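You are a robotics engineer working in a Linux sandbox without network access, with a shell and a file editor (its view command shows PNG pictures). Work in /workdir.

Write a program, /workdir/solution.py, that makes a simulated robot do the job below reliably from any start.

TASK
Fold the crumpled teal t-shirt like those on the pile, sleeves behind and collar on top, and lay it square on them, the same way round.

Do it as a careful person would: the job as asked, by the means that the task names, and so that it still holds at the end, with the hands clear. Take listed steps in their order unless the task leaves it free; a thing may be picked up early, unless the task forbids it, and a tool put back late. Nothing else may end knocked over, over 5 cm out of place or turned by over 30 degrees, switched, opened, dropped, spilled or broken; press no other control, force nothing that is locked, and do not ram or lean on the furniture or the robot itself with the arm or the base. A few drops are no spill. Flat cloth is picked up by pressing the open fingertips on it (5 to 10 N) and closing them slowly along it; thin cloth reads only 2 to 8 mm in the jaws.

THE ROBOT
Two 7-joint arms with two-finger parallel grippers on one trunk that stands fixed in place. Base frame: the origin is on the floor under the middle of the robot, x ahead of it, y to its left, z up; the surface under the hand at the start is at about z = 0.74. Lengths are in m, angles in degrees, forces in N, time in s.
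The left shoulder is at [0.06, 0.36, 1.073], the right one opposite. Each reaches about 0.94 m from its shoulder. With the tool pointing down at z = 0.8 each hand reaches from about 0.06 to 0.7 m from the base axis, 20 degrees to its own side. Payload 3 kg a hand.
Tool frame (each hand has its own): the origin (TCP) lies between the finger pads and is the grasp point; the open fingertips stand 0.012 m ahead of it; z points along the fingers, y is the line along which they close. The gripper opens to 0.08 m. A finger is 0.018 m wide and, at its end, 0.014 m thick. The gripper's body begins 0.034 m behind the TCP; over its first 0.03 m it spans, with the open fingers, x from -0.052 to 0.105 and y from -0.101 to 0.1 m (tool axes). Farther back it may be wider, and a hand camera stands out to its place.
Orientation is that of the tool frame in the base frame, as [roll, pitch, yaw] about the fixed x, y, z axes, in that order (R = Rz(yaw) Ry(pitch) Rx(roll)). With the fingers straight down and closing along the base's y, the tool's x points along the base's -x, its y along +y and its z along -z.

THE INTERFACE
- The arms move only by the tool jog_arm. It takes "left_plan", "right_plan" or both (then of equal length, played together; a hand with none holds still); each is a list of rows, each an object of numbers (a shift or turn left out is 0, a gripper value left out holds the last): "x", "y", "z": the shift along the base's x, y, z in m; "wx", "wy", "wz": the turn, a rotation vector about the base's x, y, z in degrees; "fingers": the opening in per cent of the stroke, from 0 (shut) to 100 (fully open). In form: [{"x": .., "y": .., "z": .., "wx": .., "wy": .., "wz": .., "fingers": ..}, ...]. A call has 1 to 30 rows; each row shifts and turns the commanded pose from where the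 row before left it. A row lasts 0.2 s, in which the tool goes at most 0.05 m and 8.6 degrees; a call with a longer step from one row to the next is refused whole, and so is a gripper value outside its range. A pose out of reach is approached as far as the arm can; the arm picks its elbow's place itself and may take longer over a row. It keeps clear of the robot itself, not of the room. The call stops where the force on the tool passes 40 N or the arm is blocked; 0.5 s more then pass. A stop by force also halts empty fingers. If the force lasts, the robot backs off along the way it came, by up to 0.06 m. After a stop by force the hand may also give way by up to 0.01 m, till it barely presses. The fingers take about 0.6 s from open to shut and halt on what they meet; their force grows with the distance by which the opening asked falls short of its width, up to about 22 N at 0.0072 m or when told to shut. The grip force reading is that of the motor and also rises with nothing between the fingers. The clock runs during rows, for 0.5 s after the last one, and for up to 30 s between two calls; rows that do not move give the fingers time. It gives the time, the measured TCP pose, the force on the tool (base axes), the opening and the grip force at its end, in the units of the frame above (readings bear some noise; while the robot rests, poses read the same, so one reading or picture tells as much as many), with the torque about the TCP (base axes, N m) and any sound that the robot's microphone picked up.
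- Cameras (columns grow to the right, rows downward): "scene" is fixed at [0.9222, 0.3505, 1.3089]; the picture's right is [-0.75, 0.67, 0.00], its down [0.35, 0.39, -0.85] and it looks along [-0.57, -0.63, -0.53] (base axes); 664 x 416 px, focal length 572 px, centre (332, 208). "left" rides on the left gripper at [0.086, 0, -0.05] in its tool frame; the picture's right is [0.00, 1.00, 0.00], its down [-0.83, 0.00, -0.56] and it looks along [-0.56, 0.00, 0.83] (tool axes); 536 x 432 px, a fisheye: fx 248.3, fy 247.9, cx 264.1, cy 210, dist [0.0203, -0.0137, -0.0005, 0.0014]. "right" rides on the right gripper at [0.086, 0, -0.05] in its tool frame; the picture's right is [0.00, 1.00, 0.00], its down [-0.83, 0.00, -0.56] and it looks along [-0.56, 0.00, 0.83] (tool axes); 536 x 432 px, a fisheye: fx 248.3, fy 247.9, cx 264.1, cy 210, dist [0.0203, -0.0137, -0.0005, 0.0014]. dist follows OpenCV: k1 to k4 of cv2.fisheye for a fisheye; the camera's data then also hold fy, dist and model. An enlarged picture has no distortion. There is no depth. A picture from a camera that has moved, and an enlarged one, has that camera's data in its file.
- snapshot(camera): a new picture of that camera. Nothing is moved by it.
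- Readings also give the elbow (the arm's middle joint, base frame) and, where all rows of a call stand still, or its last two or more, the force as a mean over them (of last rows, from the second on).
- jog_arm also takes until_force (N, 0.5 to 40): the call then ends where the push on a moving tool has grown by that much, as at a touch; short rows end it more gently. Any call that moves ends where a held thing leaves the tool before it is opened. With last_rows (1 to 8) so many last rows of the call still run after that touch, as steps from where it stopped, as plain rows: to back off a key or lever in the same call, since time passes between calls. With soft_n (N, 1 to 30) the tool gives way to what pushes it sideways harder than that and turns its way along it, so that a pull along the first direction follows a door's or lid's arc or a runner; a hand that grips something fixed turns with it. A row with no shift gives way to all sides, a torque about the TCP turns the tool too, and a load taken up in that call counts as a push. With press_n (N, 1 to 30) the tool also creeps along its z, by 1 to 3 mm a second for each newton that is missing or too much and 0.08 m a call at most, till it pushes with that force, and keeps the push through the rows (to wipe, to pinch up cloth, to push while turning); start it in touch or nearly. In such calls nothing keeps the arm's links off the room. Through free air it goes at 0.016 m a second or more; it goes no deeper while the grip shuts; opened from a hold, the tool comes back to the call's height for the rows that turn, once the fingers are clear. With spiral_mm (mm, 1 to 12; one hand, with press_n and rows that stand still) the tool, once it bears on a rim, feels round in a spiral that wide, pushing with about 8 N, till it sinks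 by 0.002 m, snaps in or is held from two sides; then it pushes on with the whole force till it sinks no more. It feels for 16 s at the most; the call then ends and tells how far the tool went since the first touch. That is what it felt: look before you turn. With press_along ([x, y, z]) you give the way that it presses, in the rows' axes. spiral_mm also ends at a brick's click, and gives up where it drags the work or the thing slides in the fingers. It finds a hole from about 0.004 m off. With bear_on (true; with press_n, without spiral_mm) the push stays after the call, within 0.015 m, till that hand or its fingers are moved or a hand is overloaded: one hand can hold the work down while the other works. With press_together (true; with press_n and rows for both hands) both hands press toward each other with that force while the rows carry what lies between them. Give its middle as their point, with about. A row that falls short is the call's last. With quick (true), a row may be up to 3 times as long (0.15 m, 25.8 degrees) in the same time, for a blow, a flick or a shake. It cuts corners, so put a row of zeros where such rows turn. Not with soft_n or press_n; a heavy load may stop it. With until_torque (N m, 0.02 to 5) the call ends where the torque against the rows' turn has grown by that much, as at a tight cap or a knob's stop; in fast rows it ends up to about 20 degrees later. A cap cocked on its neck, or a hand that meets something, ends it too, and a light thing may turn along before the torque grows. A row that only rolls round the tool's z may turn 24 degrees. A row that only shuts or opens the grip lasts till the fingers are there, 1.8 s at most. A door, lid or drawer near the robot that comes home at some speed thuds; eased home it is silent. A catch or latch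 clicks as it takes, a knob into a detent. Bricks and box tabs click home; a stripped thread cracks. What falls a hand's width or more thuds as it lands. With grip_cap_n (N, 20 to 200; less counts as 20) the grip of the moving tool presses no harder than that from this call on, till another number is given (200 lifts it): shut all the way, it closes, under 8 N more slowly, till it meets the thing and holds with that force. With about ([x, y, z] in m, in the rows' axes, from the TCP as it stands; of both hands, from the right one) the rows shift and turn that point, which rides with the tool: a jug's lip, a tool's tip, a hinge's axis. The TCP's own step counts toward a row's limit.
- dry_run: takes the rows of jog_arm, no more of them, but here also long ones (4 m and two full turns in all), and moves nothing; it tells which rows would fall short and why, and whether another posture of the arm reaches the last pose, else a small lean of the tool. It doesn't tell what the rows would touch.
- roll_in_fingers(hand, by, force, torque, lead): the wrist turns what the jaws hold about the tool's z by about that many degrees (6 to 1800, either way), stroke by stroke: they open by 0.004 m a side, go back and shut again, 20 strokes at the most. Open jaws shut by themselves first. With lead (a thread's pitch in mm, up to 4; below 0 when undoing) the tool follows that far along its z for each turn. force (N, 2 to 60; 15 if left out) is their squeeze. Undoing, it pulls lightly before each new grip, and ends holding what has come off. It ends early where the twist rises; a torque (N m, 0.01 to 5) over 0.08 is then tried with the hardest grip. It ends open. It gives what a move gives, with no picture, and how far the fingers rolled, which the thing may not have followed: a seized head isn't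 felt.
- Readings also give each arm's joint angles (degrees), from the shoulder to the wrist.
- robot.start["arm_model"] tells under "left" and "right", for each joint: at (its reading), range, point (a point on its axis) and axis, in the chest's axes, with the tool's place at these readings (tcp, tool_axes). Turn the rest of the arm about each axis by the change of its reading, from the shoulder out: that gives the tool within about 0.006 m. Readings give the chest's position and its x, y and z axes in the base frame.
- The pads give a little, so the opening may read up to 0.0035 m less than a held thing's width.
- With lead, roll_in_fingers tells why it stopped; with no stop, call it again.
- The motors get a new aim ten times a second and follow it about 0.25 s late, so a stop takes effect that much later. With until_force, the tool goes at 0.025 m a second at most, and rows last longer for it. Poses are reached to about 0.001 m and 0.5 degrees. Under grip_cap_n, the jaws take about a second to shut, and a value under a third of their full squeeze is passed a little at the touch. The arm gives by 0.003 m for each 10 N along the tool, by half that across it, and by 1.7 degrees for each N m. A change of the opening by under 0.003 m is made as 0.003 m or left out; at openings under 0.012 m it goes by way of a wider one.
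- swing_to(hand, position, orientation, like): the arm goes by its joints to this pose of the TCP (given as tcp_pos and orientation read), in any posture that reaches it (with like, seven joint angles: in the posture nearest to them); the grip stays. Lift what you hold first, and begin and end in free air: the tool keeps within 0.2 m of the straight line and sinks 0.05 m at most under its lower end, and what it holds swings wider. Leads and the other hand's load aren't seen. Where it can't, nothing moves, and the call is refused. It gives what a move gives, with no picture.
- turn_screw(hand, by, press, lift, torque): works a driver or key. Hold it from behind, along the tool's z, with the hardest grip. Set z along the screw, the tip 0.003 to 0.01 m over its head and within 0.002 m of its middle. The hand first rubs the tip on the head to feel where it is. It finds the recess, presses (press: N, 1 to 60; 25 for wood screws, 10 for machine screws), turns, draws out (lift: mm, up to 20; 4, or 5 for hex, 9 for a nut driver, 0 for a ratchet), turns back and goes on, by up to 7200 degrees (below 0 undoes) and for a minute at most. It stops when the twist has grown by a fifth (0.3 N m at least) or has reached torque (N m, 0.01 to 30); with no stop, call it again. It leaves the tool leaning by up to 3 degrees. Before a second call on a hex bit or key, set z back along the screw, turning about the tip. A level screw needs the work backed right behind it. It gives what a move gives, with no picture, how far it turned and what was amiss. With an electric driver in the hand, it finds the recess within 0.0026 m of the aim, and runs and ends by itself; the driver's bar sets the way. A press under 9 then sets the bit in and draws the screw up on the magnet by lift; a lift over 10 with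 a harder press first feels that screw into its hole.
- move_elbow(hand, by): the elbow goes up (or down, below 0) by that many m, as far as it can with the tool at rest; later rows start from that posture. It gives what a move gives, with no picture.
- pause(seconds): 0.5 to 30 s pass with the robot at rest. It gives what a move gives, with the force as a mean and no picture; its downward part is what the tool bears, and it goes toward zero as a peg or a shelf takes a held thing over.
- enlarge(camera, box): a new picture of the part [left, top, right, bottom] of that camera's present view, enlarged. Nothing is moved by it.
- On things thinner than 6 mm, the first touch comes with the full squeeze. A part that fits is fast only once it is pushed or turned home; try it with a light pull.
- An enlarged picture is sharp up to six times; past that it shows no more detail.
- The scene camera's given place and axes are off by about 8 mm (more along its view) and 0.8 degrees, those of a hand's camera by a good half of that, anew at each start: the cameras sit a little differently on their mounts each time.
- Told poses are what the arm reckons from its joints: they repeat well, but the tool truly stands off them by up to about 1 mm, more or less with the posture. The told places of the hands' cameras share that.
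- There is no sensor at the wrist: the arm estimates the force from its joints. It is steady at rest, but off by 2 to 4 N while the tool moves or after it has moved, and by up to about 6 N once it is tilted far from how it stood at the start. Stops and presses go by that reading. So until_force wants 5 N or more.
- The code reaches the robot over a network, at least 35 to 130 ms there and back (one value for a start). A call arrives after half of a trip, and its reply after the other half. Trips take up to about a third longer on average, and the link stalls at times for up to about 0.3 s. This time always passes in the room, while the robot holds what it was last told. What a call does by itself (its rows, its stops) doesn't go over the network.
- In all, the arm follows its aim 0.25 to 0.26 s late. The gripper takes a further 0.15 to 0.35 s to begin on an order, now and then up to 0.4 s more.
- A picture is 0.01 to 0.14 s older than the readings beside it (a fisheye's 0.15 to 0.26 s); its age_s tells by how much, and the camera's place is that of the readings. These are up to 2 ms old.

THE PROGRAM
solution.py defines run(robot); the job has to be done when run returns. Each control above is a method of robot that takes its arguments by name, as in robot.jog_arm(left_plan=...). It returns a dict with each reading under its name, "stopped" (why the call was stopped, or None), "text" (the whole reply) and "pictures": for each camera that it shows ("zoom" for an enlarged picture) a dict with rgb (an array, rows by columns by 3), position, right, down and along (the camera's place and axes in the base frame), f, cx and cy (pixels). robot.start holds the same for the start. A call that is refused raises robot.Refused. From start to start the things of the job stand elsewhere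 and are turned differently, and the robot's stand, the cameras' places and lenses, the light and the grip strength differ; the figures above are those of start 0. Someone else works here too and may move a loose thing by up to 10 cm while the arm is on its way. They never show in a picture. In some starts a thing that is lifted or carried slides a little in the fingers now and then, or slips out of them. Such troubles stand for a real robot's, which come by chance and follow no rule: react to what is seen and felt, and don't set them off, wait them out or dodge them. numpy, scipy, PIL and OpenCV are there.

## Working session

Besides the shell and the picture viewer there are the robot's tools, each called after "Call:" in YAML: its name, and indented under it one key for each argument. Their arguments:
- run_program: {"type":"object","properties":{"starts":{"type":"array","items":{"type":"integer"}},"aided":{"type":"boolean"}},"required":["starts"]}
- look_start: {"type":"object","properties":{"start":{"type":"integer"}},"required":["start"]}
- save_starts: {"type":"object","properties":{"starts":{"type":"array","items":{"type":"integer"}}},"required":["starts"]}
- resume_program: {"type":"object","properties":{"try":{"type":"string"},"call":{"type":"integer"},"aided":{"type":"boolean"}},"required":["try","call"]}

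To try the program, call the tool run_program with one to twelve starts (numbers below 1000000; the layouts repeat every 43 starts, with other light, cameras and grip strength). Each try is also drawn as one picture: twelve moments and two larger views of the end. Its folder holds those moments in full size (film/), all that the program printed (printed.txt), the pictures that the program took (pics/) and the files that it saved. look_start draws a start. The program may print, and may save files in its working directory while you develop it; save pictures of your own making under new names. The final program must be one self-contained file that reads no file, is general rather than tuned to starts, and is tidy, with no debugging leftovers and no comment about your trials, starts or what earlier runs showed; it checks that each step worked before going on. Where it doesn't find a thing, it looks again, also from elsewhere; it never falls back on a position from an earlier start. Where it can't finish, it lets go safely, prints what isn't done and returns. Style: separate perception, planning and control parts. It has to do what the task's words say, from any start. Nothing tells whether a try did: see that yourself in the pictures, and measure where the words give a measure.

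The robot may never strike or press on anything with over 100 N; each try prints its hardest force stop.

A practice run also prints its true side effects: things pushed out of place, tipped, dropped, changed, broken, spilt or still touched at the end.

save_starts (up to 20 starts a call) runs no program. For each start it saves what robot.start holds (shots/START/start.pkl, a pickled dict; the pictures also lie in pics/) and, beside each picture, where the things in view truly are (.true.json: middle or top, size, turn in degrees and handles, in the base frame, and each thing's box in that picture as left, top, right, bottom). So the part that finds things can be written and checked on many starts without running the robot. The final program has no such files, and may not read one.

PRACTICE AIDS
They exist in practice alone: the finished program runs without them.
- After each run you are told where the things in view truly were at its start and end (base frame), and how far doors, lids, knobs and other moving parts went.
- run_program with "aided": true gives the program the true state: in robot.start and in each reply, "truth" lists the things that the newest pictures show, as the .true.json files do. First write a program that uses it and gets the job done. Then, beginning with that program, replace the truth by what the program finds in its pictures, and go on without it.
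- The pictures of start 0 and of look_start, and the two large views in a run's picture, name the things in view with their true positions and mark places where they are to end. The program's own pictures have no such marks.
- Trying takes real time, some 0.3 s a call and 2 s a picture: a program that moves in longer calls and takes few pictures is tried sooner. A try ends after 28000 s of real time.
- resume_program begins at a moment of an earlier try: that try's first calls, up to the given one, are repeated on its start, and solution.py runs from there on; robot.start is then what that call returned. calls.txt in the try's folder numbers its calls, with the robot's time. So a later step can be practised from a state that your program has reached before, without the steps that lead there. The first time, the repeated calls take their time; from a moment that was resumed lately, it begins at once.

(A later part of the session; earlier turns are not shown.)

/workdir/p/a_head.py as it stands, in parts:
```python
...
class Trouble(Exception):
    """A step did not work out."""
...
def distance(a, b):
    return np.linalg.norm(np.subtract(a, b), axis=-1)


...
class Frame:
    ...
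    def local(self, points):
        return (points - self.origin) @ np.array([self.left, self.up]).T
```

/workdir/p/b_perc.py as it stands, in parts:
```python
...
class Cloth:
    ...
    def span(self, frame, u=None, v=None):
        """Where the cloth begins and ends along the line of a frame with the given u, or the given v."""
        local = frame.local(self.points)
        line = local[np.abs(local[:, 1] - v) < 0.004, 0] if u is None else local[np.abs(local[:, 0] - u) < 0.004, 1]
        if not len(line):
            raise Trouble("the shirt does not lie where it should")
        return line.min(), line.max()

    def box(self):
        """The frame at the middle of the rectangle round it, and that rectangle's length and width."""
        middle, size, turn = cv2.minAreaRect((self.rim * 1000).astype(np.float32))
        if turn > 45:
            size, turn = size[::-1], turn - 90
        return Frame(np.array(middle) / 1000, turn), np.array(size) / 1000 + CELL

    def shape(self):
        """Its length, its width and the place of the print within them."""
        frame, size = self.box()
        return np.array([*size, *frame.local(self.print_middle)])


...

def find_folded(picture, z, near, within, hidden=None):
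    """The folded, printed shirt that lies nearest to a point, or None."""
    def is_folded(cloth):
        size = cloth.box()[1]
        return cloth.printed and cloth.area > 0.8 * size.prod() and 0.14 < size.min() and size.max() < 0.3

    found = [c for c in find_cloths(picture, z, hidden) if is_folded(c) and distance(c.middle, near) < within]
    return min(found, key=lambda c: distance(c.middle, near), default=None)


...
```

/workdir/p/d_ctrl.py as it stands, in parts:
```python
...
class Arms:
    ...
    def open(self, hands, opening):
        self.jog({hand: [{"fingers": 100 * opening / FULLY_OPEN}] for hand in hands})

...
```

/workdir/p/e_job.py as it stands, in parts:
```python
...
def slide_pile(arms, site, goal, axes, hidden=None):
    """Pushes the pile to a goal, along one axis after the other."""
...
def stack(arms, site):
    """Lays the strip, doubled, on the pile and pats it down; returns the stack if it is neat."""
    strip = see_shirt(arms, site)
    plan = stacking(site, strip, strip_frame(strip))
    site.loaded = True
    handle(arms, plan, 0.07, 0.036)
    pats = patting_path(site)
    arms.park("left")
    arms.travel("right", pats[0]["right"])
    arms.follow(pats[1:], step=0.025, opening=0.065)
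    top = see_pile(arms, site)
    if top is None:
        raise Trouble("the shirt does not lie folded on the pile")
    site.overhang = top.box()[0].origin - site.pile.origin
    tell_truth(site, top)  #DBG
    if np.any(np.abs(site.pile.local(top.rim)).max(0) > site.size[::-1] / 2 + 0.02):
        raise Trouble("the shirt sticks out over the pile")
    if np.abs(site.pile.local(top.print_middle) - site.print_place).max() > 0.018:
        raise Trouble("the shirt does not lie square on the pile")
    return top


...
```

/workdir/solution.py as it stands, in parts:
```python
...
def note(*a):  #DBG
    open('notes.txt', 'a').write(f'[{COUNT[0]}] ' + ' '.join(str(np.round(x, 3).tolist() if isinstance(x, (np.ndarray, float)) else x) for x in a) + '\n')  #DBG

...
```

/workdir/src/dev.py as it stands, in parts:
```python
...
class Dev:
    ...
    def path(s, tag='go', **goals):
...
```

```bash
cd /workdir && cat p/d_ctrl.py p/z_dbg.py; cat build.sh; cat tools/fin.py; cat tools/r.sh; ls runs | tail -14; ls runs/071_start123
```

```text
# ------------------------------------------------------------------- control

ROW_KEYS = ("x", "y", "z", "wx", "wy", "wz")
FULLY_OPEN = 0.08
PARK = {hand: np.array([0.36, 0.06 + 0.36 * SIDE[hand], 1.1, -45 * SIDE[hand], 0, 0]) for hand in HANDS}


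class Arms:
    """Moves the two arms along paths and keeps their newest readings."""

    def __init__(self, robot):
        self.robot = robot
        self.state = robot.start
        self.mount_error = np.zeros(6)

    def pose(self, hand):
        return pose_of(hand, self.state[hand + "_tcp_pos"], self.state[hand + "_orientation"])

    def holds(self, hand):
        return 0.0004 < self.state[hand + "_grip_width"] < 0.015

    def jog(self, plans, **options):
        self.state = self.robot.jog_arm(**{hand + "_plan": rows for hand, rows in plans.items()}, **options)
        log(self, options)  #DBG
        if self.state["stopped"] and "until_force" not in options:
            raise Trouble(self.state["stopped"])

    def follow(self, path, step=0.045, opening=None, **options):
        """Takes the hands along a path in rows of at most step."""
        here = {hand: self.pose(hand) for hand in path[0]}
        plans = {hand: [] for hand in here}
        for goals in path:
            moves = {hand: goals[hand] - here[hand] for hand in here}
            count = max(int(np.ceil(max(np.linalg.norm(m[:3]) / step, np.linalg.norm(m[3:]) / 8.3, 1)))
                        for m in moves.values())
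            for hand, move in moves.items():
                for _ in range(count):
                    after = here[hand] + move / count
                    turn = (rotation(after) * rotation(here[hand]).inv()).as_rotvec(degrees=True)
                    row = dict(zip(ROW_KEYS, map(float, [*move[:3] / count, *turn])))
                    plans[hand].append(row if opening is None else dict(row, fingers=100 * opening / FULLY_OPEN))
                    here[hand] = after
        for first in range(0, len(plans[hand]), 30):
            self.jog({hand: rows[first:first + 30] for hand, rows in plans.items()}, **options)
            if self.state["stopped"]:
                return
        for hand, goal in here.items():
            if distance(self.pose(hand)[:3], goal[:3]) > 0.015:
                raise Trouble(f"the {hand} arm fell short")

    def open(self, hands, opening):
        self.jog({hand: [{"fingers": 100 * opening / FULLY_OPEN}] for hand in hands})

    def rise(self, hands, z):
        poses = {hand: self.pose(hand) for hand in hands}
        self.follow([{hand: reach_for(hand, [*p[:2], max(z, p[2])], p[3], p[4:]) for hand, p in poses.items()}])

    def travel(self, hand, pose, swivel=0):
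        """Swings an arm through free air into a posture that keeps its elbow off the room and the other arm."""
        joints = posture(self.robot.start["arm_model"][hand], hand, pose, swivel)
        try:
            self.state = self.robot.swing_to(hand=hand, position=pose[:3].tolist(), like=joints.tolist(),
                                             orientation=rotation(pose).as_euler("xyz", degrees=True).tolist())
        except self.robot.Refused:
            self.follow([{hand: pose}])
        log(self, f'swing {hand} {joints.round().tolist()} ' + str(np.round(self.state[hand + "_joint angles"]).tolist()))  #DBG
        if self.state["stopped"]:
            raise Trouble(self.state["stopped"])

    def park(self, hand):
        if distance(self.pose(hand)[:3], PARK[hand][:3]) > 0.02:
            self.travel(hand, PARK[hand])

    def pinch(self, grips, opening, floor=TOUCH_Z):
        """Presses the open fingertips on the cloth and closes them; after a miss, tries further in."""
        mark(*[g.point for g in grips])  #DBG
        order = sorted(grips, key=lambda grip: grip.point[0] + 0.1 * (grip.hand == "right"), reverse=True)
        if order[0].hand == "left":
            self.park("right")
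        one_past_other = order[0].point[0] - order[-1].point[0] > 0.2
        for grip in order:
            self.travel(grip.hand, grip.pose(floor + 0.13), 35 if one_past_other else grip.swivel)
        self.follow([{grip.hand: grip.pose(floor + 0.04) for grip in grips}], step=0.025, opening=opening)
        for depth in (0, 0.008, 0.016):
            self.follow([{grip.hand: grip.pose(floor + 0.007, depth * grip.inward) for grip in grips}], until_force=12)
            self.jog({grip.hand: [{}] * 4 + [{"fingers": 0}] for grip in grips}, press_n=7)
            note('  pinch', {g.hand: (self.pose(g.hand).round(3).tolist(), self.state[g.hand + "_grip_width"]) for g in grips})  #DBG
            grips = [grip for grip in grips if not self.holds(grip.hand)]
            if not grips:
                return
            self.follow([{grip.hand: grip.pose(floor + 0.025) for grip in grips}], opening=opening)
        raise Trouble("the fingers caught no cloth")

    def shake(self, axis, stroke=0.14):
        steps = [stroke / 2, -stroke, stroke, -stroke, stroke, -stroke / 2]
        self.jog({hand: [{axis: step} for step in steps] for hand in HANDS}, quick=True)

    def lower(self):
        """Lets what the hands hold down to the table."""
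        poses = {hand: self.pose(hand) for hand in HANDS if self.holds(hand)}
        if any(pose[2] > TOUCH_Z + 0.11 for pose in poses.values()):
            self.follow([{hand: reach_for(hand, [*p[:2], TOUCH_Z + 0.11], p[3], p[4:]) for hand, p in poses.items()}])

    def let_go(self):
        """Puts down what the hands hold and takes them away, as far as that can be done."""
        nearer, farther = sorted(HANDS, key=lambda hand: self.pose(hand)[0])
        for step in (self.lower, lambda: self.open(HANDS, 0.03), lambda: self.rise(HANDS, TOUCH_Z + 0.16),
                     lambda: self.park(nearer), lambda: self.park(farther)):
            try:
                step()
            except (Trouble, self.robot.Refused) as trouble:
                print(f"Letting go: {trouble}.")

    def look(self, point, height=0.45, yaw=175):
        """A picture from above a point, taken by the right hand's camera."""
        for hand in ("right", "left") if self.pose("left")[0] > self.pose("right")[0] + 0.15 else ("left",):
            self.park(hand)
        self.travel("right", look_pose(np.asarray(point), height, yaw))
        self.open(["right"], FULLY_OPEN)
        reply = self.robot.snapshot(camera="right")
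        picture = remounted(reply["pictures"]["right"], self.mount_error)
        keep(None, dict(reply, pictures={'right': dict(picture, centre=np.round(point, 2))}), 'right')  #DBG
        return picture

T0 = time.time(); COUNT = [0]  #DBG
def log(arms, options):  #DBG
    l = arms.state  #DBG
    open('log.txt', 'a').write(f"t={l['time']} wall={time.time()-T0:.0f} {options} stop={l['stopped']} " + ' '.join(f"{h[0]}:{arms.pose(h).round(3).tolist()} w={l[h+'_grip_width']} g={l[h+'_finger_force']} E={np.round(l[h+'_elbow'],2).tolist()} q3={l[h+'_joint angles'][2]}" for h in HANDS) + ' ' + ' | '.join(x for x in l['text'].split('\n') if not x.startswith(('time', 'left_', 'right_', 'chest', 'left joints', 'right joints')))[:300] + '\n')  #DBG
def keep(name, reply, cam):  #DBG
    COUNT[0] += name is None; LAST.update(reply)  #DBG
    pickle.dump(dict(reply['pictures'][cam], truth=reply.get('truth')), open(f'{name or COUNT[0]}.pkl', 'wb'))  #DBG
def side_shot(arms, name):  #DBG
    keep(name, arms.robot.snapshot(camera='scene'), 'scene')  #DBG
def truth(arms):  #DBG
    for t in LAST.get('truth') or []:  #DBG
        if t['name'] == 'teal t-shirt': return t  #DBG
def mark(*marks):  #DBG
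    name = f'{COUNT[0]}.marks'  #DBG
    old = pickle.load(open(name, 'rb')) if name in MARKED else []  #DBG
    MARKED.add(name); pickle.dump(old + [np.array(m) for m in marks], open(name, 'wb'))  #DBG
def tell_truth(site, top):  #DBG
    u, v = site.pile.local(top.rim).T  #DBG
    T = [t for t in LAST.get('truth') or [] if 'shirt' in t['name']]  #DBG
    if len(T) > 1 and 'corners' in T[0]: F = Frame(T[1]['centre'][:2], T[1]['yaw'] + 90); note('  truth', F.local(np.array(T[0]['corners'])[:, :2]), 'own', F.local(np.array(T[0]['own_corners'])[:, :2]), 'neck', F.local(np.array(T[0]['neck'][:2])), T[0]['top_z'], 'est', F.local(site.pile.origin))  #DBG
    note('stacked', np.array([u.min(), u.max(), v.min(), v.max()]), site.pile.local(top.print_middle) - site.print_place, top.area / top.box()[1].prod())  #DBG
MARKED = set(); LAST = {}  #DBG
def note(*a):  #DBG
    open('notes.txt', 'a').write(f'[{COUNT[0]}] ' + ' '.join(str(np.round(x, 3).tolist() if isinstance(x, (np.ndarray, float)) else x) for x in a) + '\n')  #DBG

_run = run  #DBG
def run(robot):  #DBG
    try: (globals().get('main') or _run)(robot)  #DBG
    except Exception as e:  #DBG
        import traceback; note(traceback.format_exc()); print(repr(e)[:100])  #DBG
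cat p/a_head.py p/b_perc.py p/c_plan.py p/d_ctrl.py p/e_job.py p/z_dbg.py $1 > solution.py && python3 -m py_compile solution.py
import sys,glob,os,pickle,cv2,numpy as np
sys.path.insert(0,'tools')
from geo import *
# fin.py run[:starts] size back... : top views of the k-th last numbered pictures
run,_,only=sys.argv[1].partition(':')
runs=sorted(glob.glob(f'runs/{int(run):03d}_*'),key=lambda r:int(r.split('start')[1]))
if only: runs=[r for r in runs if r.split('start')[1] in only.split(',')]
S=int(sys.argv[2]);H=float(os.environ.get('HALF',0.17));ims=[]
for b in sys.argv[3:] or ['1']:
  for r in runs:
    ks=sorted(int(os.path.basename(f)[:-4]) for f in glob.glob(r+'/[0-9]*.pkl'))
    k=ks[-int(b)]; pic=pickle.load(open(f'{r}/{k}.pkl','rb')); c=pic['centre']
    a=top(pic,0.795,c[0]-H,c[0]+H,c[1]-H,c[1]+H,2*H/S)[:S,:S,::-1]; im=np.zeros((S,S,3),np.uint8)
    im[:a.shape[0],:a.shape[1]]=np.clip(a*(235/max(np.percentile(a.max(2),90),60)),0,255)
    cv2.putText(im,r.split('start')[1]+f' {k}',(4,14),0,0.5,(255,0,0),1); ims.append(im)
n=int(os.environ.get('COLS',min(len(runs),1980//S)))
while len(ims)%n: ims.append(ims[0]*0)
cv2.imwrite('view/a.png',np.vstack([np.hstack(ims[i:i+n]) for i in range(0,len(ims),n)]))
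for r in runs/$1*; do echo "== ${r##*start} $(grep -c 'spread' $r/notes.txt) spreads; grips $(grep pinch $r/notes.txt | tail -1 | grep -o '\], 0\.[0-9]*)' | tr -d '],)\n')"; grep "${2:-strip\|stacked\|truth\|TROUBLE\|trouble\|Error\|push .*stopped\|felt}" $r/notes.txt | sed 's/, /,/g; s/\b0\.\([0-9]\)/.\1/g; s/own.*neck/neck/' | cut -c1-${3:-170}; done
069_start7
070_start7
071_start101
071_start103
071_start104
071_start110
071_start114
071_start115
071_start117
071_start118
071_start119
071_start121
071_start123
071_start125
1.pkl
10.marks
10.pkl
11.marks
11.pkl
12.pkl
13.pkl
14.pkl
15.marks
15.pkl
16.pkl
17.marks
17.pkl
18.pkl
19.pkl
2.pkl
20.pkl
21.marks
21.pkl
22.marks
22.pkl
23.marks
23.pkl
24.marks
24.pkl
25.marks
25.pkl
26.marks
26.pkl
27.marks
27.pkl
28.marks
28.pkl
29.marks
29.pkl
3.pkl
30.pkl
31.pkl
32.pkl
33.marks
33.pkl
34.pkl
35.marks
35.pkl
36.pkl
37.pkl
38.marks
38.pkl
39.marks
39.pkl
4.pkl
40.marks
40.pkl
41.marks
41.pkl
42.marks
42.pkl
43.marks
43.pkl
44.pkl
45.marks
45.pkl
46.marks
46.pkl
47.marks
47.pkl
48.marks
48.pkl
49.marks
49.pkl
5.pkl
50.marks
50.pkl
51.marks
51.pkl
52.marks
52.pkl
53.marks
53.pkl
54.marks
54.pkl
55.marks
55.pkl
56.marks
56.pkl
57.marks
57.pkl
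58.marks
58.pkl
59.marks
59.pkl
6.marks
6.pkl
60.marks
60.pkl
61.marks
61.pkl
62.pkl
63.pkl
64.pkl
65.marks
65.pkl
66.pkl
67.pkl
68.pkl
7.marks
7.pkl
8.marks
8.pkl
9.marks
9.pkl
calls.txt
film
film.png
log.txt
notes.txt
pics
printed.txt
solution.py
```

```bash
cd /workdir && sh tools/r.sh 071 "stacked\|truth\|TROUBLE\|trouble\|Error" 230; echo; grep -n "stopped in\|force" runs/071_start117/log.txt | grep -v "until_force" | cut -c1-600 | head
```

```text
== 101 4 spreads; grips  0.005 0.0069
[16]   truth [[.077,-.107],[-.083,-.105],[-.091,.089],[.105,.084]] neck [.006,.1] .822 est [-.001,-.002]
[16] stacked [-.096,.102,-.117,.109] [.006,.005] .845
[18]   truth [[.076,-.106],[-.085,-.106],[-.094,.089],[.102,.086]] neck [.004,.104] .822 est [-.001,-.001]
[18] stacked [-.096,.102,-.118,.109] [.005,.003] .848
== 103 4 spreads; grips  0.007 0.0082
[16]   truth [[.086,-.099],[-.08,-.1],[-.089,.097],[.095,.093]] neck [-.002,.101] .821 est [.002,-.002]
[16] stacked [-.094,.104,-.108,.11] [.0,.006] .843
[18]   truth [[-.081,-.102],[-.091,.096],[.094,.093],[.086,-.098]] neck [-.004,.103] .821 est [.001,-.002]
[18] stacked [-.093,.105,-.109,.111] [.002,.006] .842
== 104 4 spreads; grips  0.0075 0.0074
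[16]   truth [[.086,-.106],[-.073,-.103],[-.097,.09],[.088,.1]] neck [-.002,.105] .822 est [.002,-.003]
[16] stacked [-.098,.093,-.117,.115] [-.001,.007] .858
[18]   truth [[-.075,-.102],[-.098,.09],[.086,.101],[.085,-.105]] neck [-.003,.107] .822 est [.001,-.002]
[18] stacked [-.097,.094,-.117,.114] [.001,.006] .851
== 110 4 spreads; grips  0.0077 0.0084
[17]   truth [[.081,-.103],[-.085,-.094],[-.086,.097],[.099,.093]] neck [.002,.106] .821 est [.0,-.002]
[17] stacked [-.087,.099,-.11,.115] [.002,.018] .854
[19]   truth [[.08,-.102],[-.087,-.094],[-.087,.1],[.098,.096]] neck [.002,.11] .821 est [-.001,.001]
[19] stacked [-.086,.099,-.112,.115] [.003,.013] .855
== 114 4 spreads; grips  0.0071 0.0051
[16]   truth [[.088,-.102],[-.076,-.107],[-.079,.101],[.104,.094]] neck [.01,.102] .821 est [.002,-.002]
[16] stacked [-.085,.102,-.108,.115] [.003,.012] .893
[18]   truth [[-.08,-.106],[-.08,.104],[.104,.094],[.086,-.102]] neck [.011,.108] .82 est [-.001,-.002]
[18] stacked [-.085,.103,-.11,.117] [.006,.011] .885
== 115 4 spreads; grips  0.0065 0.0047
[16]   truth [[.075,-.114],[-.075,-.115],[-.079,.092],[.105,.08]] neck [.002,.107] .822 est [.001,-.002]
[16] stacked [-.088,.104,-.12,.111] [.002,.003] .86
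[18]   truth [[.074,-.115],[-.077,-.115],[-.081,.094],[.105,.08]] neck [.001,.108] .822 est [-.001,-.0]
[18] stacked [-.087,.103,-.121,.111] [.005,.002] .871
== 117 12 spreads; grips  0.0076 0.0063
[8] trouble stopped in row 3 (left hand): the force on the tool passed its limit at 40 N (the readings are from after the stop); the commanded pose is now the measured one
[24]   truth [[.087,-.106],[-.082,-.095],[-.069,.107],[.113,.078]] neck [.02,.101] .82 est [-.0,-.002]
[24] stacked [-.086,.107,-.11,.117] [.001,.011] .859
[26]   truth [[.086,-.105],[-.084,-.096],[-.071,.107],[.11,.078]] neck [.019,.103] .82 est [-.002,-.002]
[26] stacked [-.084,.106,-.11,.116] [.003,.012] .867
== 118 4 spreads; grips  0.0057 0.0082
[16]   truth [[.078,-.103],[-.092,-.094],[-.084,.102],[.084,.104]] neck [-.003,.104] .824 est [-.002,-.004]
[16] stacked [-.093,.092,-.113,.117] [-.001,.014] .874
[18]   truth [[-.093,-.093],[-.085,.104],[.085,.105],[.077,-.103]] neck [-.003,.108] .823 est [-.003,-.002]
[18] stacked [-.091,.092,-.114,.117] [.001,.013] .872
== 119 4 spreads; grips  0.0082 0.0062
[16]   truth [[.086,-.104],[-.074,-.1],[-.07,.106],[.096,.099]] neck [.009,.106] .817 est [.004,-.002]
[16] stacked [-.088,.1,-.117,.119] [.001,.013] .865
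[18]   truth [[.084,-.104],[-.075,-.101],[-.072,.106],[.095,.098]] neck [.008,.107] .817 est [.003,-.0]
[18] stacked [-.089,.099,-.117,.118] [.003,.012] .866
== 121 4 spreads; grips  0.0072 0.0046
[16]   truth [[.081,-.106],[-.086,-.1],[-.096,.09],[.077,.104]] neck [-.009,.106] .823 est [.001,-.004]
[16] stacked [-.097,.083,-.116,.118] [-.004,.004] .873
[18]   truth [[-.088,-.099],[-.097,.091],[.077,.103],[.079,-.106]] neck [-.008,.107] .823 est [.002,-.005]
[18] stacked [-.094,.086,-.115,.116] [-.007,.006] .872
== 123 32 spreads; grips  0.0083 0.0069
[16]   truth [[.087,-.1],[-.084,-.092],[-.084,.109],[.096,.103]] neck [-.001,.113] .821 est [-.0,-.0]
[16] stacked [-.088,.096,-.108,.122] [.007,.021] .889
[16] TROUBLE the shirt does not lie square on the pile
[34]   truth [[-.085,-.101],[-.08,.102],[.085,.11],[.087,-.102]] neck [-.001,.111] .817 est [.001,-.002]
[34] stacked [-.097,.095,-.11,.122] [.003,.021] .871
[34] TROUBLE the shirt does not lie square on the pile
[43] trouble stopped in row 11 (right hand): the held thing left the tool; the commanded pose is now the measured one
[66]   truth [[.083,-.1],[-.08,-.106],[-.104,.08],[.092,.099]] neck [.001,.11] .821 est [.002,-.001]
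[66] stacked [-.101,.09,-.115,.117] [.003,.009] .866
[68]   truth [[-.082,-.105],[-.105,.082],[.09,.099],[.082,-.1]] neck [-.0,.11] .821 est [.001,-.002]
[68] stacked [-.101,.091,-.114,.117] [.003,.009] .857
== 125 4 spreads; grips  0.008 0.0044
[16]   truth [[.077,-.106],[-.087,-.098],[-.087,.097],[.101,.096]] neck [.006,.106] .817 est [.001,-.001]
[16] stacked [-.094,.1,-.113,.115] [.008,.006] .881
[18]   truth [[.075,-.106],[-.088,-.098],[-.089,.098],[.099,.096]] neck [.006,.107] .817 est [-.002,.0]
[18] stacked [-.093,.099,-.114,.116] [.012,.005] .885

47:t=107.6 wall=654 {'quick': True} stop=stopped in row 3 (left hand): the force on the tool passed its limit at 40 N (the readings are from after the stop); the commanded pose is now the measured one l:[0.576, 0.17, 1.148, 0.002, -0.7, -0.3] w=0.002 g=44.6 E=[0.13, 0.33, 1.39] q3=31.2 r:[0.576, -0.249, 1.149, 0.099, -0.8, 0.099] w=0.0023 g=45.0 E=[0.11, -0.33, 1.4] q3=31.3 stops so far: 1, the hardest at 40 N | stopped in row 3 (left hand): the force on the tool passed its limit at 40 N (the readings are from after the stop); the commanded pose is now the measured one
```

```bash
cd /workdir && cat runs/071_start123/notes.txt | grep -v "own\b" | cut -c1-230 | sed -n 1,60p
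```

```text
[5] cal 4 [7.465, 4.004, -1.279, 0.06, -5.039, 2.221] 0.784 0.231 pile [0.499, -0.396] 0.0 [0.224, 0.186, 0.002, -0.038] edges [0.267, 0.265, 0.265, 0.265, 0.265, 0.265]
[6] spread trail hem None printed False area 0.032
[6]   pinch {'right': ([0.468, -0.234, 0.758, 23.599, 0.447, -0.023], 0.0035)}
[7] spread ends hem None printed False area 0.053
[7]   pinch {'left': ([0.568, 0.245, 0.755, -21.5, 0.372, -0.147], 0.003), 'right': ([0.548, -0.214, 0.755, 17.201, 0.323, 0.309], 0.0018)}
[8] spread side hem None printed False area 0.087
[8]   pinch {'left': ([0.739, 0.149, 0.755, -58.301, -0.235, -0.38], 0.003), 'right': ([0.512, -0.222, 0.757, -24.8, 0.042, 0.091], 0.0037)}
[9]   flat (False, np.True_, np.False_, np.True_, np.True_) [[0.049, 0.318], [-0.049, 0.328]] [0.023, 0.271] [0.322, 0.32, 0.318, 0.32] 0.256 -0.207 [0.461, 0.001] -4.684
[9] spread hem hem [[0.462, 0.16], [0.46, -0.158]] printed True area 0.114
[9]   pinch {'left': ([0.471, 0.151, 0.755, -139.701, 0.434, 0.106], 0.0018), 'right': ([0.468, -0.148, 0.755, 137.7, 0.404, 0.444], 0.0028)}
[10]   flat (True, np.True_, np.True_, np.True_, np.True_) [[0.049, 0.43], [-0.049, 0.432]] [0.01, 0.285] [0.306, 0.31, 0.312, 0.31] 0.191 -0.185 [0.445, -0.009] -1.028
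[10]   pinch {'right': ([0.847, -0.107, 0.756, 178.637, 14.203, -0.044], 0.0028), 'left': ([0.461, -0.105, 0.755, -1.2, -0.002, -0.1], 0.0021)}
[11] sides [[-0.087, -0.086, -0.084, -0.085, -0.088], [0.157, 0.16, 0.162, 0.191, 0.188]]
[11]   pinch {'left': ([0.85, 0.067, 0.757, -181.0, 20.197, -0.353], 0.0044), 'right': ([0.463, 0.078, 0.755, -1.2, 0.1, -0.002], 0.0035)}
[12] sides [[-0.083, -0.083, -0.084, -0.083, -0.081], [0.099, 0.093, 0.088, 0.09, 0.095]]
[12] strip [[-0.085, -0.086, -0.088, -0.088, -0.089, -0.087, -0.088, -0.09], [0.095, 0.092, 0.088, 0.085, 0.083, 0.081, 0.084, 0.088]] [0.004, 0.286]
[13]   push 0.171 0.172 None [-0.5, 0.1, -0.6]
[14] pushed [0.0, 1.0] 0.171 [0.498, -0.222] 3.814 True
[15]   pinch {'left': ([0.652, 0.031, 0.759, -90.864, -0.118, -20.501], 0.0069), 'right': ([0.651, -0.076, 0.756, 89.178, 0.487, 6.194], 0.0076)}
[16] stacked [-0.088, 0.096, -0.108, 0.122] [0.007, 0.021] 0.889
[16] TROUBLE the shirt does not lie square on the pile
[17]   pinch {'right': ([0.449, -0.225, 0.802, 94.1, 0.499, 0.036], 0.008)}
[18]   push 0.173 0.065 stopped in row 3 (right hand): the force on the tool changed by as much as was asked; the commanded pose now lies on the row's line, as far along as the tool got [0.1, 1.4, -0.2]
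[19] pushed [-0.0, -1.0] 0.173 [0.492, -0.289] -3.468 True
[19]   push 0.106 0.1 stopped in row 4 (right hand): the force on the tool changed by as much as was asked; the commanded pose now lies on the row's line, as far along as the tool got [-0.9, 0.8, -0.9]
[20] pushed [-0.0, -1.0] 0.106 [0.494, -0.392] -3.27 True
[21] spread trail hem None printed True area 0.029
[21]   pinch {'right': ([0.453, 0.038, 0.76, 101.7, 0.037, 0.314], 0.0032)}
[22] spread ends hem None printed True area 0.056
[22]   pinch {'left': ([0.548, 0.243, 0.757, -0.5, 0.399, -0.103], 0.003), 'right': ([0.589, -0.106, 0.755, 7.0, 0.111, -0.087], 0.0032)}
[23] spread side hem None printed False area 0.073
[23]   pinch {'left': ([0.721, 0.024, 0.754, -71.501, -0.094, -0.348], 0.0032), 'right': ([0.477, -0.178, 0.756, -2.598, 0.327, 0.586], 0.0035)}
[24] spread trail hem None printed True area 0.11
[24]   pinch {'right': ([0.802, -0.152, 0.758, 63.0, -0.313, 0.047], 0.0023)}
[25] spread ends hem None printed True area 0.067
[25]   pinch {'left': ([0.542, 0.228, 0.755, 5.3, -0.1, -0.009], 0.0023), 'right': ([0.53, -0.203, 0.756, -1.6, 0.006, 0.2], 0.0032)}
[26] spread side hem None printed True area 0.094
[26]   pinch {'left': ([0.494, 0.203, 0.755, -2.5, 0.5, -0.022], 0.0028), 'right': ([0.753, -0.165, 0.754, 52.7, 0.322, 0.258], 0.0037)}
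[27]   flat (False, np.False_, np.True_, np.True_, np.True_) [[0.079, 0.342], [-0.079, 0.347]] [0.008, 0.278] [0.318, 0.32, 0.318, 0.316] 0.256 -0.226 [0.456, 0.005] -1.748
[27] spread hem hem [[0.456, 0.164], [0.456, -0.152]] printed True area 0.124
[27]   pinch {'left': ([0.464, 0.154, 0.754, -139.901, 0.475, -0.254], 0.0021), 'right': ([0.466, -0.143, 0.754, 135.2, 0.211, 0.354], 0.0035)}
[28]   flat (True, np.True_, np.True_, np.True_, np.True_) [[0.052, 0.422], [-0.052, 0.42]] [0.006, 0.273] [0.306, 0.31, 0.312, 0.312] 0.193 -0.191 [0.451, -0.007] -0.914
[28]   pinch {'right': ([0.842, -0.102, 0.756, 179.111, 12.1, -0.089], 0.0032), 'left': ([0.453, -0.101, 0.755, -1.2, 0.196, -0.204], 0.003)}
[29] sides [[-0.083, -0.079, -0.078, -0.083, -0.085], [0.16, 0.161, 0.162, 0.183, 0.197]]
[29]   pinch {'left': ([0.852, 0.066, 0.757, -180.772, 20.293, -0.656], 0.0041), 'right': ([0.46, 0.077, 0.755, -0.899, 0.303, 0.195], 0.0035)}
[30] sides [[-0.082, -0.084, -0.087, -0.088, -0.089], [0.094, 0.094, 0.093, 0.092, 0.092]]
[30] strip [[-0.084, -0.086, -0.089, -0.09, -0.09, -0.091, -0.091, -0.09], [0.088, 0.088, 0.091, 0.091, 0.09, 0.09, 0.091, 0.09]] [0.004, 0.289]
[31]   push 0.176 0.176 None [0.3, 1.5, 1.0]
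[32] pushed [0.0, 1.0] 0.176 [0.488, -0.214] 1.193 True
[33]   pinch {'left': ([0.654, 0.047, 0.759, -91.7, -0.62, -20.891], 0.0071), 'right': ([0.65, -0.068, 0.756, 88.205, 0.085, 5.9], 0.0064)}
[34] stacked [-0.097, 0.095, -0.11, 0.122] [0.003, 0.021] 0.871
[34] TROUBLE the shirt does not lie square on the pile
[35]   pinch {'right': ([0.44, -0.215, 0.803, 90.9, 0.1, 0.002], 0.0048)}
[36]   push 0.178 0.177 None [-0.4, 2.2, -0.2]
[37] pushed [-0.0, -1.0] 0.178 [0.485, -0.39] -2.386 True
[38] spread trail hem None printed True area 0.027
[38]   pinch {'right': ([0.604, 0.014, 0.758, 74.7, 0.176, 0.263], 0.0035)}
[39] spread ends hem None printed True area 0.063
[39]   pinch {'left': ([0.532, 0.25, 0.756, -1.1, 0.196, -0.204], 0.0023), 'right': ([0.542, -0.19, 0.756, -14.001, -0.073, 0.534], 0.0018)}
[40] spread side hem None printed False area 0.083
```

```bash
cd /workdir && grep -l "quick': True} stop=stopped in row . (.* hand): the force" runs/0[5-7]*/log.txt; echo; cat runs/0[5-7]*/log.txt | grep -c "quick': True"; sed -n 40,48p runs/071_start117/log.txt | cut -c1-330; head -12 runs/071_start117/notes.txt | cut -c1-200; python3 tools/m.py 71:117 420 @6 @7 @8 @9
```

```text
runs/071_start117/log.txt

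402
t=92.8 wall=423 swing left [-8.0, 42.0, 35.0, 94.0, -29.0, 53.0, -15.0] [-7.0, 42.0, 34.0, 94.0, -28.0, 53.0, -15.0] stop=None l:[0.698, 0.112, 0.884, -52.2, -0.123, 0.158] w=0.0221 g=0.1 E=[0.32, 0.35, 1.26] q3=33.7 r:[0.36, -0.301, 1.1, 45.1, 0.07, 0.212] w=0.0799 g=0.0 E=[-0.12, -0.36, 1.35] q3=6.0 
t=95.1 wall=425 swing right [-22.0, 2.0, 35.0, 150.0, -2.0, 29.0, 26.0] [-15.0, 2.0, 28.0, 150.0, -2.0, 29.0, 26.0] stop=None l:[0.698, 0.113, 0.884, -52.2, -0.061, 0.079] w=0.0221 g=0.0 E=[0.32, 0.35, 1.26] q3=33.7 r:[0.484, -0.258, 0.884, -11.0, -0.019, -0.098] w=0.0799 g=0.1 E=[0.15, -0.34, 1.39] q3=28.0 
t=96.4 wall=426 {} stop=None l:[0.699, 0.112, 0.794, -52.3, -0.061, 0.079] w=0.0281 g=0.1 E=[0.35, 0.34, 1.22] q3=28.9 r:[0.484, -0.258, 0.794, -10.6, 0.197, -0.037] w=0.0277 g=0.1 E=[0.24, -0.37, 1.35] q3=21.3 
t=98.3 wall=435 {'until_force': 12} stop=None l:[0.698, 0.113, 0.761, -52.2, -0.061, 0.079] w=0.0281 g=0.0 E=[0.36, 0.33, 1.2] q3=27.1 r:[0.484, -0.259, 0.761, -11.1, 0.098, -0.019] w=0.0277 g=0.0 E=[0.27, -0.36, 1.33] q3=14.8 
t=100.3 wall=453 {'press_n': 7} stop=None l:[0.699, 0.112, 0.754, -52.3, 0.227, -0.457] w=0.0023 g=45.0 E=[0.36, 0.33, 1.19] q3=27.0 r:[0.485, -0.258, 0.758, -11.0, 0.057, 0.294] w=0.0026 g=44.8 E=[0.27, -0.37, 1.33] q3=14.7 
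t=103.8 wall=525 {} stop=None l:[0.569, 0.171, 1.15, -0.2, -0.2, 0.101] w=0.0023 g=44.9 E=[0.12, 0.33, 1.39] q3=32.7 r:[0.569, -0.249, 1.151, 0.101, -0.399, -0.301] w=0.0023 g=44.9 E=[0.1, -0.33, 1.4] q3=29.5 
t=106.5 wall=617 {'quick': True} stop=None l:[0.57, 0.171, 1.149, -0.1, -0.3, 0.101] w=0.002 g=45.1 E=[0.12, 0.33, 1.39] q3=30.2 r:[0.57, -0.25, 1.15, 0.101, -0.399, -0.301] w=0.0023 g=44.7 E=[0.1, -0.33, 1.4] q3=31.2 
t=107.6 wall=654 {'quick': True} stop=stopped in row 3 (left hand): the force on the tool passed its limit at 40 N (the readings are from after the stop); the commanded pose is now the measured one l:[0.576, 0.17, 1.148, 0.002, -0.7, -0.3] w=0.002 g=44.6 E=[0.13, 0.33, 1.39] q3=31.2 r:[0.576, -0.249, 1.149, 0.099, -0.8, 0.099] w
t=110.3 wall=698 {} stop=None l:[0.575, 0.171, 0.866, 0.002, -0.7, -0.3] w=0.002 g=45.3 E=[0.24, 0.34, 1.34] q3=25.6 r:[0.576, -0.249, 0.866, 0.099, -0.9, 0.098] w=0.0023 g=44.9 E=[0.23, -0.37, 1.35] q3=26.6 stops so far: 1, the hardest at 40 N
[5] cal 4 [3.323, 1.811, -14.686, -2.192, -4.971, -8.055] 0.783 0.352 pile [0.598, -0.497] 1.169 [0.223, 0.185, 0.001, -0.035] edges [0.363, 0.363, 0.363, 0.365, 0.363, 0.363]
[6] spread trail hem None printed False area 0.032
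[6]   pinch {'right': ([0.608, -0.294, 0.758, 170.8, -0.181, 0.131], 0.0033)}
[7] spread ends hem None printed False area 0.057
[7]   pinch {'left': ([0.538, 0.139, 0.757, -1.101, 0.394, -0.308], 0.003), 'right': ([0.508, -0.316, 0.755, 13.7, 0.073, 0.121], 0.002)}
[8] spread side hem None printed False area 0.082
[8]   pinch {'left': ([0.699, 0.112, 0.754, -52.3, 0.227, -0.457], 0.0023), 'right': ([0.485, -0.258, 0.758, -11.0, 0.057, 0.294], 0.0026)}
[8] trouble stopped in row 3 (left hand): the force on the tool passed its limit at 40 N (the readings are from after the stop); the commanded pose is now the measured one
[9] spread trail hem None printed True area 0.048
[9]   pinch {'right': ([0.598, -0.276, 0.757, 11.4, 0.098, 0.02], 0.0023)}
[10] spread ends hem None printed False area 0.045
[10]   pinch {'left': ([0.542, 0.135, 0.755, -2.8, -0.0, -0.0], 0.0023), 'right': ([0.519, -0.311, 0.758, -2.3, -0.396, 0.116], 0.0023)}
```

```bash
cd /workdir && cat > tools/stick.py <<'EOF'
import sys,glob,os,pickle,re,numpy as np
src=''.join(open(f'p/{n}.py').read() for n in ('a_head','b_perc','c_plan'))
G={'note':lambda *a:None}; exec(src,G)
for run in sys.argv[1:]:
  for r in sorted(glob.glob(f'runs/{int(run):03d}_*'),key=lambda r:int(r.split('start')[1])):
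    if not os.path.exists(r+'/notes.txt'): continue
    for line in open(r+'/notes.txt'):
        m=re.match(r'\[(\d+)\] stacked',line)
        if not m: continue
        pic=pickle.load(open(f'{r}/{m[1]}.pkl','rb'))
        c=G['find_folded'](pic,0.799,pic['centre'],0.16)
        f,size=c.box()
        T=[t for t in pic.get('truth') or [] if 'shirt' in t['name']]
        if len(T)>1: f=G['Frame'](f.origin,T[1]['yaw']+90)
        sides=np.abs([c.span(f,v=v) for v in np.linspace(-0.09,0.08,35)])
        ends=np.abs([c.span(f,u=u) for u in np.linspace(-0.07,0.07,29)])
        print(r[5:],m[1],size.round(3),'out',(sides.max(0)-np.median(sides,0)).round(3),'in',(np.median(sides,0)-sides.min(0)).round(3),'w',np.median(sides.sum(1)).round(3),'bottom',(ends.max(0)-np.median(ends,0)).round(3)[0],round(c.area/size.prod(),3))
EOF
python3 tools/stick.py 68 71
```

```text
068_start6 16 [0.224 0.19 ] out [0.004 0.005] in [0.006 0.007] w 0.178 bottom 0.002 0.875
068_start6 18 [0.23  0.188] out [0.004 0.005] in [0.006 0.008] w 0.178 bottom 0.002 0.873
068_start7 17 [0.239 0.202] out [0.003 0.015] in [0.007 0.009] w 0.184 bottom 0.003 0.843
068_start7 19 [0.238 0.2  ] out [0.002 0.015] in [0.008 0.008] w 0.182 bottom 0.003 0.854
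068_start13 17 [0.226 0.212] out [0.006 0.008] in [0.008 0.012] w 0.196 bottom 0.002 0.857
068_start13 23 [0.228 0.212] out [0.008 0.006] in [0.005 0.013] w 0.196 bottom 0.002 0.853
068_start14 16 [0.226 0.194] out [0.005 0.007] in [0.009 0.004] w 0.18 bottom 0.003 0.877
068_start14 18 [0.226 0.195] out [0.007 0.005] in [0.007 0.005] w 0.18 bottom 0.003 0.873
068_start26 16 [0.239 0.196] out [0.006 0.007] in [0.012 0.002] w 0.182 bottom 0.003 0.863
068_start26 18 [0.24  0.197] out [0.006 0.007] in [0.013 0.002] w 0.182 bottom 0.002 0.861
068_start30 16 [0.237 0.192] out [0.002 0.003] in [0.006 0.011] w 0.184 bottom 0.005 0.89
068_start30 18 [0.238 0.193] out [0.003 0.003] in [0.006 0.013] w 0.184 bottom 0.005 0.887
068_start35 16 [0.241 0.191] out [0.008 0.011] in [0.003 0.007] w 0.174 bottom 0.005 0.842
068_start35 18 [0.242 0.191] out [0.005 0.011] in [0.004 0.01 ] w 0.175 bottom 0.006 0.841
068_start36 16 [0.24  0.194] out [0.007 0.002] in [0.017 0.007] w 0.184 bottom 0.004 0.855
068_start36 18 [0.24  0.195] out [0.006 0.003] in [0.017 0.007] w 0.184 bottom 0.004 0.857
068_start38 17 [0.231 0.207] out [0.003 0.005] in [0.009 0.021] w 0.194 bottom 0.003 0.847
068_start38 19 [0.23  0.208] out [0.005 0.005] in [0.011 0.021] w 0.194 bottom 0.002 0.847
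068_start40 16 [0.232 0.176] out [0.002 0.004] in [0.001 0.007] w 0.17 bottom 0.003 0.9
068_start40 18 [0.23  0.178] out [0.003 0.005] in [0.003 0.006] w 0.169 bottom 0.004 0.889
071_start101 16 [0.228 0.199] out [0.005 0.011] in [0.007 0.009] w 0.182 bottom 0.005 0.848
071_start101 18 [0.229 0.2  ] out [0.004 0.01 ] in [0.01 0.01] w 0.184 bottom 0.004 0.847
071_start103 16 [0.218 0.2  ] out [0.005 0.015] in [0.007 0.007] w 0.178 bottom 0.002 0.847
071_start103 18 [0.222 0.198] out [0.005 0.014] in [0.008 0.006] w 0.178 bottom 0.002 0.846
071_start104 16 [0.232 0.192] out [0.015 0.004] in [0.003 0.006] w 0.172 bottom 0.003 0.856
071_start104 18 [0.233 0.192] out [0.015 0.004] in [0.003 0.005] w 0.172 bottom 0.003 0.854
071_start110 17 [0.227 0.188] out [0.005 0.011] in [0.002 0.01 ] w 0.17 bottom 0.003 0.853
071_start110 19 [0.23  0.188] out [0.005 0.011] in [0.003 0.009] w 0.17 bottom 0.002 0.854
071_start114 16 [0.224 0.189] out [0.003 0.005] in [0.003 0.01 ] w 0.18 bottom 0.003 0.891
071_start114 18 [0.228 0.19 ] out [0.002 0.005] in [0.003 0.012] w 0.18 bottom 0.003 0.884
071_start115 16 [0.232 0.194] out [0.004 0.007] in [0.006 0.017] w 0.18 bottom 0.002 0.863
071_start115 18 [0.232 0.192] out [0.004 0.005] in [0.005 0.019] w 0.182 bottom 0.002 0.874
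071_start117 24 [0.229 0.193] out [0.003 0.006] in [0.001 0.015] w 0.184 bottom 0.002 0.858
071_start117 26 [0.228 0.19 ] out [0.005 0.006] in [0.002 0.015] w 0.181 bottom 0.002 0.872
071_start118 16 [0.23  0.186] out [0.005 0.006] in [0.006 0.009] w 0.17 bottom 0.003 0.871
071_start118 18 [0.231 0.185] out [0.004 0.005] in [0.008 0.008] w 0.17 bottom 0.001 0.876
071_start119 16 [0.235 0.189] out [0.002 0.005] in [0.004 0.015] w 0.18 bottom 0.004 0.865
071_start119 18 [0.237 0.188] out [0.003 0.004] in [0.004 0.015] w 0.18 bottom 0.005 0.87
071_start121 16 [0.234 0.18 ] out [0.007 0.002] in [0.008 0.005] w 0.17 bottom 0.002 0.872
071_start121 18 [0.233 0.182] out [0.007 0.003] in [0.006 0.006] w 0.17 bottom 0.002 0.873
071_start123 16 [0.231 0.186] out [0.002 0.006] in [0.003 0.008] w 0.176 bottom 0.003 0.888
071_start123 34 [0.233 0.195] out [0.005 0.004] in [0.011 0.003] w 0.182 bottom 0.002 0.87
071_start123 66 [0.232 0.192] out [0.008 0.003] in [0.011 0.005] w 0.18 bottom 0.003 0.865
071_start123 68 [0.233 0.194] out [0.008 0.004] in [0.011 0.003] w 0.18 bottom 0.004 0.856
071_start125 16 [0.228 0.196] out [0.002 0.008] in [0.005 0.009] w 0.184 bottom 0.002 0.885
071_start125 18 [0.232 0.194] out [0.003 0.007] in [0.004 0.009] w 0.184 bottom 0.002 0.881
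```

```bash
cd /workdir && sh tools/r.sh 068 "stacked\|truth" 130; grep -h "cal " runs/068*/notes.txt runs/071*/notes.txt | grep -o "pile.*edges"
```

```text
== 13 4 spreads; grips  0.0069 0.004
[17]   truth [[.095,-.108],[-.095,-.092],[-.082,.097],[.112,.091]] neck [.014,.107] .819 est [.001,-.001]
[17] stacked [-.1,.11,-.11,.114] [.011,.014] .856
[23]   truth [[.095,-.105],[-.095,-.091],[-.084,.099],[.11,.092]] neck [.012,.11] .818 est [-.002,.002]
[23] stacked [-.1,.111,-.111,.115] [.015,.01] .853
== 14 4 spreads; grips  0.0072 0.008
[16]   truth [[.081,-.106],[-.085,-.11],[-.093,.094],[.092,.093]] neck [-.004,.101] .817 est [-.0,-.002]
[16] stacked [-.101,.092,-.113,.114] [-.005,.003] .878
[18]   truth [[-.087,-.11],[-.094,.094],[.09,.094],[.08,-.106]] neck [-.004,.101] .817 est [-.001,-.002]
[18] stacked [-.098,.095,-.112,.113] [-.005,.004] .873
== 26 4 spreads; grips  0.0065 0.0048
[16]   truth [[-.09,-.104],[-.095,.093],[.087,.103],[.084,-.099]] neck [-.008,.117] .82 est [.001,-.003]
[16] stacked [-.104,.093,-.118,.122] [-.002,.011] .858
[18]   truth [[-.091,-.106],[-.096,.091],[.086,.103],[.083,-.1]] neck [-.01,.116] .82 est [.0,-.004]
[18] stacked [-.101,.094,-.119,.119] [-.002,.01] .863
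== 30 4 spreads; grips  0.0063 0.0041
[16]   truth [[.085,-.115],[-.083,-.107],[-.079,.102],[.096,.092]] neck [.008,.114] .821 est [-.001,-.004]
[16] stacked [-.091,.099,-.119,.121] [.012,.007] .888
[18]   truth [[.084,-.117],[-.084,-.107],[-.078,.102],[.096,.093]] neck [.008,.114] .821 est [-.001,-.005]
[18] stacked [-.094,.097,-.119,.118] [.015,.007] .89
== 35 4 spreads; grips  0.0073 0.0046
[16]   truth [[.079,-.108],[-.088,-.1],[-.095,.099],[.084,.1]] neck [-.005,.106] .822 est [-.0,-.001]
[16] stacked [-.094,.098,-.122,.115] [-.007,.013] .84
[18]   truth [[-.089,-.1],[-.093,.101],[.084,.099],[.077,-.11]] neck [-.003,.106] .822 est [-.002,-.002]
[18] stacked [-.092,.099,-.122,.116] [-.005,.013] .843
== 36 4 spreads; grips  0.0076 0.0044
[16]   truth [[.078,-.105],[-.085,-.099],[-.102,.087],[.088,.097]] neck [-.006,.108] .821 est [.001,-.001]
[16] stacked [-.106,.088,-.12,.119] [-.003,.005] .858
[18]   truth [[-.087,-.1],[-.103,.088],[.086,.098],[.075,-.106]] neck [-.007,.11] .821 est [-.005,.002]
[18] stacked [-.103,.091,-.122,.118] [.004,.003] .857
== 38 4 spreads; grips  0.0072 0.0087
[17]   truth [[.074,-.109],[-.089,-.094],[-.102,.098],[.096,.096]] neck [.0,.105] .814 est [.0,-.002]
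[17] stacked [-.103,.102,-.113,.115] [-.002,.008] .847
[19]   truth [[.066,-.114],[-.09,-.094],[-.105,.099],[.094,.098]] neck [-.002,.108] .814 est [-.002,.001]
[19] stacked [-.103,.103,-.114,.114] [.002,.009] .848
== 40 4 spreads; grips  0.0068 0.0059
[16]   truth [[.082,-.1],[-.074,-.101],[-.085,.104],[.094,.097]] neck [.004,.105] .82 est [.001,-.004]
[16] stacked [-.085,.091,-.112,.118] [.001,.014] .899
[18]   truth [[-.076,-.101],[-.087,.105],[.092,.096],[.079,-.1]] neck [.003,.107] .82 est [-.005,-.003]
[18] stacked [-.084,.092,-.11,.118] [.01,.017] .889
== 6 4 spreads; grips  0.0072 0.0072
[16]   truth [[.082,-.103],[-.079,-.106],[-.079,.093],[.095,.093]] neck [.006,.095] .821 est [.001,-.003]
[16] stacked [-.091,.097,-.115,.108] [.006,.005] .876
[18]   truth [[.08,-.103],[-.081,-.106],[-.081,.095],[.094,.094]] neck [.006,.101] .821 est [-.0,.001]
[18] stacked [-.091,.095,-.118,.11] [.008,.002] .874
== 7 4 spreads; grips  0.0061 0.0043
[17]   truth [[.077,-.108],[-.092,-.101],[-.093,.107],[.084,.102]] neck [-.005,.116] .82 est [-.0,-.003]
[17] stacked [-.099,.101,-.114,.123] [-.006,.018] .846
[19]   truth [[.078,-.106],[-.092,-.103],[-.094,.106],[.083,.104]] neck [-.006,.117] .82 est [-.002,-.002]
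[19] stacked [-.097,.101,-.116,.122] [-.002,.015] .85
pile [0.698, -0.446] 1.169 [0.223, 0.184, 0.003, -0.036] edges
pile [0.649, -0.447] 1.736 [0.225, 0.185, 0.004, -0.036] edges
pile [0.547, -0.446] 1.169 [0.222, 0.184, 0.003, -0.035] edges
pile [0.597, -0.397] 1.169 [0.223, 0.185, 0.002, -0.037] edges
pile [0.449, -0.446] 1.146 [0.226, 0.187, 0.002, -0.037] edges
pile [0.499, -0.447] 1.146 [0.227, 0.186, 0.002, -0.036] edges
pile [0.498, -0.545] 1.169 [0.223, 0.186, 0.002, -0.035] edges
pile [0.598, -0.595] 1.169 [0.225, 0.186, 0.001, -0.034] edges
pile [0.648, -0.446] 1.169 [0.224, 0.187, 0.002, -0.037] edges
pile [0.648, -0.496] 1.591 [0.224, 0.185, 0.002, -0.036] edges
pile [0.598, -0.447] 1.146 [0.223, 0.185, 0.003, -0.037] edges
pile [0.648, -0.445] 0.0 [0.222, 0.184, 0.002, -0.035] edges
pile [0.647, -0.447] 1.169 [0.223, 0.185, 0.003, -0.035] edges
pile [0.498, -0.396] 1.169 [0.223, 0.184, 0.002, -0.038] edges
pile [0.648, -0.446] 1.169 [0.223, 0.184, 0.002, -0.037] edges
pile [0.548, -0.497] 1.169 [0.224, 0.186, 0.002, -0.036] edges
pile [0.598, -0.497] 1.169 [0.223, 0.185, 0.001, -0.035] edges
pile [0.497, -0.496] 0.0 [0.224, 0.186, 0.001, -0.034] edges
pile [0.499, -0.445] 1.146 [0.225, 0.186, 0.002, -0.036] edges
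pile [0.447, -0.447] 1.591 [0.224, 0.184, 0.003, -0.035] edges
pile [0.499, -0.396] 0.0 [0.224, 0.186, 0.002, -0.038] edges
pile [0.549, -0.445] 1.193 [0.222, 0.185, 0.002, -0.037] edges
```

```bash
cd /workdir && cp -r p p_old6 && cat tools/ed.py && grep -n "site.home\|self.home" p/*.py
```

```text
def sub(f,a,b):
    s=open(f).read(); assert s.count(a)==1,(f,a,s.count(a)); open(f,'w').write(s.replace(a,b))
def between(f,a,b,new):
    s=open(f).read(); i=s.index(a); j=s.index(b,i); open(f,'w').write(s[:i]+new+s[j:])
p/c_plan.py:103:        self.home = None  # where the pile belongs, while it stands elsewhere
p/e_job.py:56:        if site.home is None:
p/e_job.py:200:    site.home = site.pile = pile.box()[0]
p/e_job.py:205:    if site.home is not None:
p/e_job.py:206:        slide_pile(arms, site, site.home.origin, (0, 1))
p/e_job.py:207:        site.home = None
```

```bash
cd /workdir && python3 - <<'EOF'
import sys; sys.path.insert(0,'tools'); from ed import *
sub('p/c_plan.py','''        self.home = None  # where the pile belongs, while it stands elsewhere
''','''        self.home = self.pile.origin  # where the pile belongs
        self.fetched = False  # whether it was slid away from there
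''')
sub('p/e_job.py','        if site.home is None:\n','        if not site.fetched:\n')
sub('p/e_job.py','''    site.home = site.pile = pile.box()[0]
''','''    site.pile, site.fetched = pile.box()[0], True
    if distance(site.pile.origin, site.home) > 0.035:  # someone else has moved it
        site.home = site.pile.origin
''')
sub('p/e_job.py','''    if site.home is not None:
        slide_pile(arms, site, site.home.origin, (0, 1))
        site.home = None
''','''    if site.fetched:
        slide_pile(arms, site, site.home, (0, 1))
        site.fetched = False
''')
sub('p/b_perc.py','''    def shape(self):
''','''    def bulge(self, frame):
        """How far anything sticks out from the sides of a folded shirt that has this frame at its middle."""
        sides = np.abs([self.span(frame, v=v) for v in np.linspace(-0.09, 0.08, 35)])
        return (sides.max(0) - np.median(sides, 0)).max()

    def shape(self):
''')
sub('p/e_job.py','''    if np.any(np.abs(site.pile.local(top.rim)).max(0) > site.size[::-1] / 2 + 0.02):
        raise Trouble("the shirt sticks out over the pile")
    if np.abs(site.pile.local(top.print_middle) - site.print_place).max() > 0.018:
''','''    overhang = np.abs(site.pile.local(top.rim)).max(0) - site.size[::-1] / 2
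    note('  out', overhang, top.bulge(site.pile))  #DBG
    if max(*overhang, top.bulge(site.pile)) > 0.0135:
        raise Trouble("a part of the shirt sticks out")
    if np.any(np.abs(site.pile.local(top.print_middle) - site.print_place) > [0.018, 0.025]):
''')
EOF
cat > clean.sh <<'EOF'
cat p/a_head.py p/b_perc.py p/c_plan.py p/d_ctrl.py p/e_job.py | grep -v '#DBG' > solution.py && python3 -m py_compile solution.py
EOF
sh clean.sh; wc solution.py; python3 -m pyflakes solution.py 2>&1 | head; awk 'length>120' solution.py | wc -l; awk 'length>125{print FILENAME":"NR": "length}' solution.py; ls runs/071_start101/pics | head; cat runs/071_start101/pics/$(ls runs/071_start101/pics | grep json | tail -1)
```

```text
  987  5837 45986 solution.py
python3.13: No module named pyflakes
9
solution.py:866: 131
000_left.json
000_left.png
000_right.json
000_right.png
000_scene.json
000_scene.png
005_right.json
005_right.png
008_right.json
008_right.png
{"position": [0.5773, -0.4442, 1.1898], "right": [-0.0866, -0.9963, -0.0025], "down": [-0.966, 0.0834, 0.245], "along": [-0.2439, 0.0236, -0.9695], "f": 248.3, "cx": 264.1, "cy": 210.0, "fy": 247.9, "dist": [0.0203, -0.0137, -0.0005, 0.0014], "model": "fisheye", "age_s": 0.223}
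```

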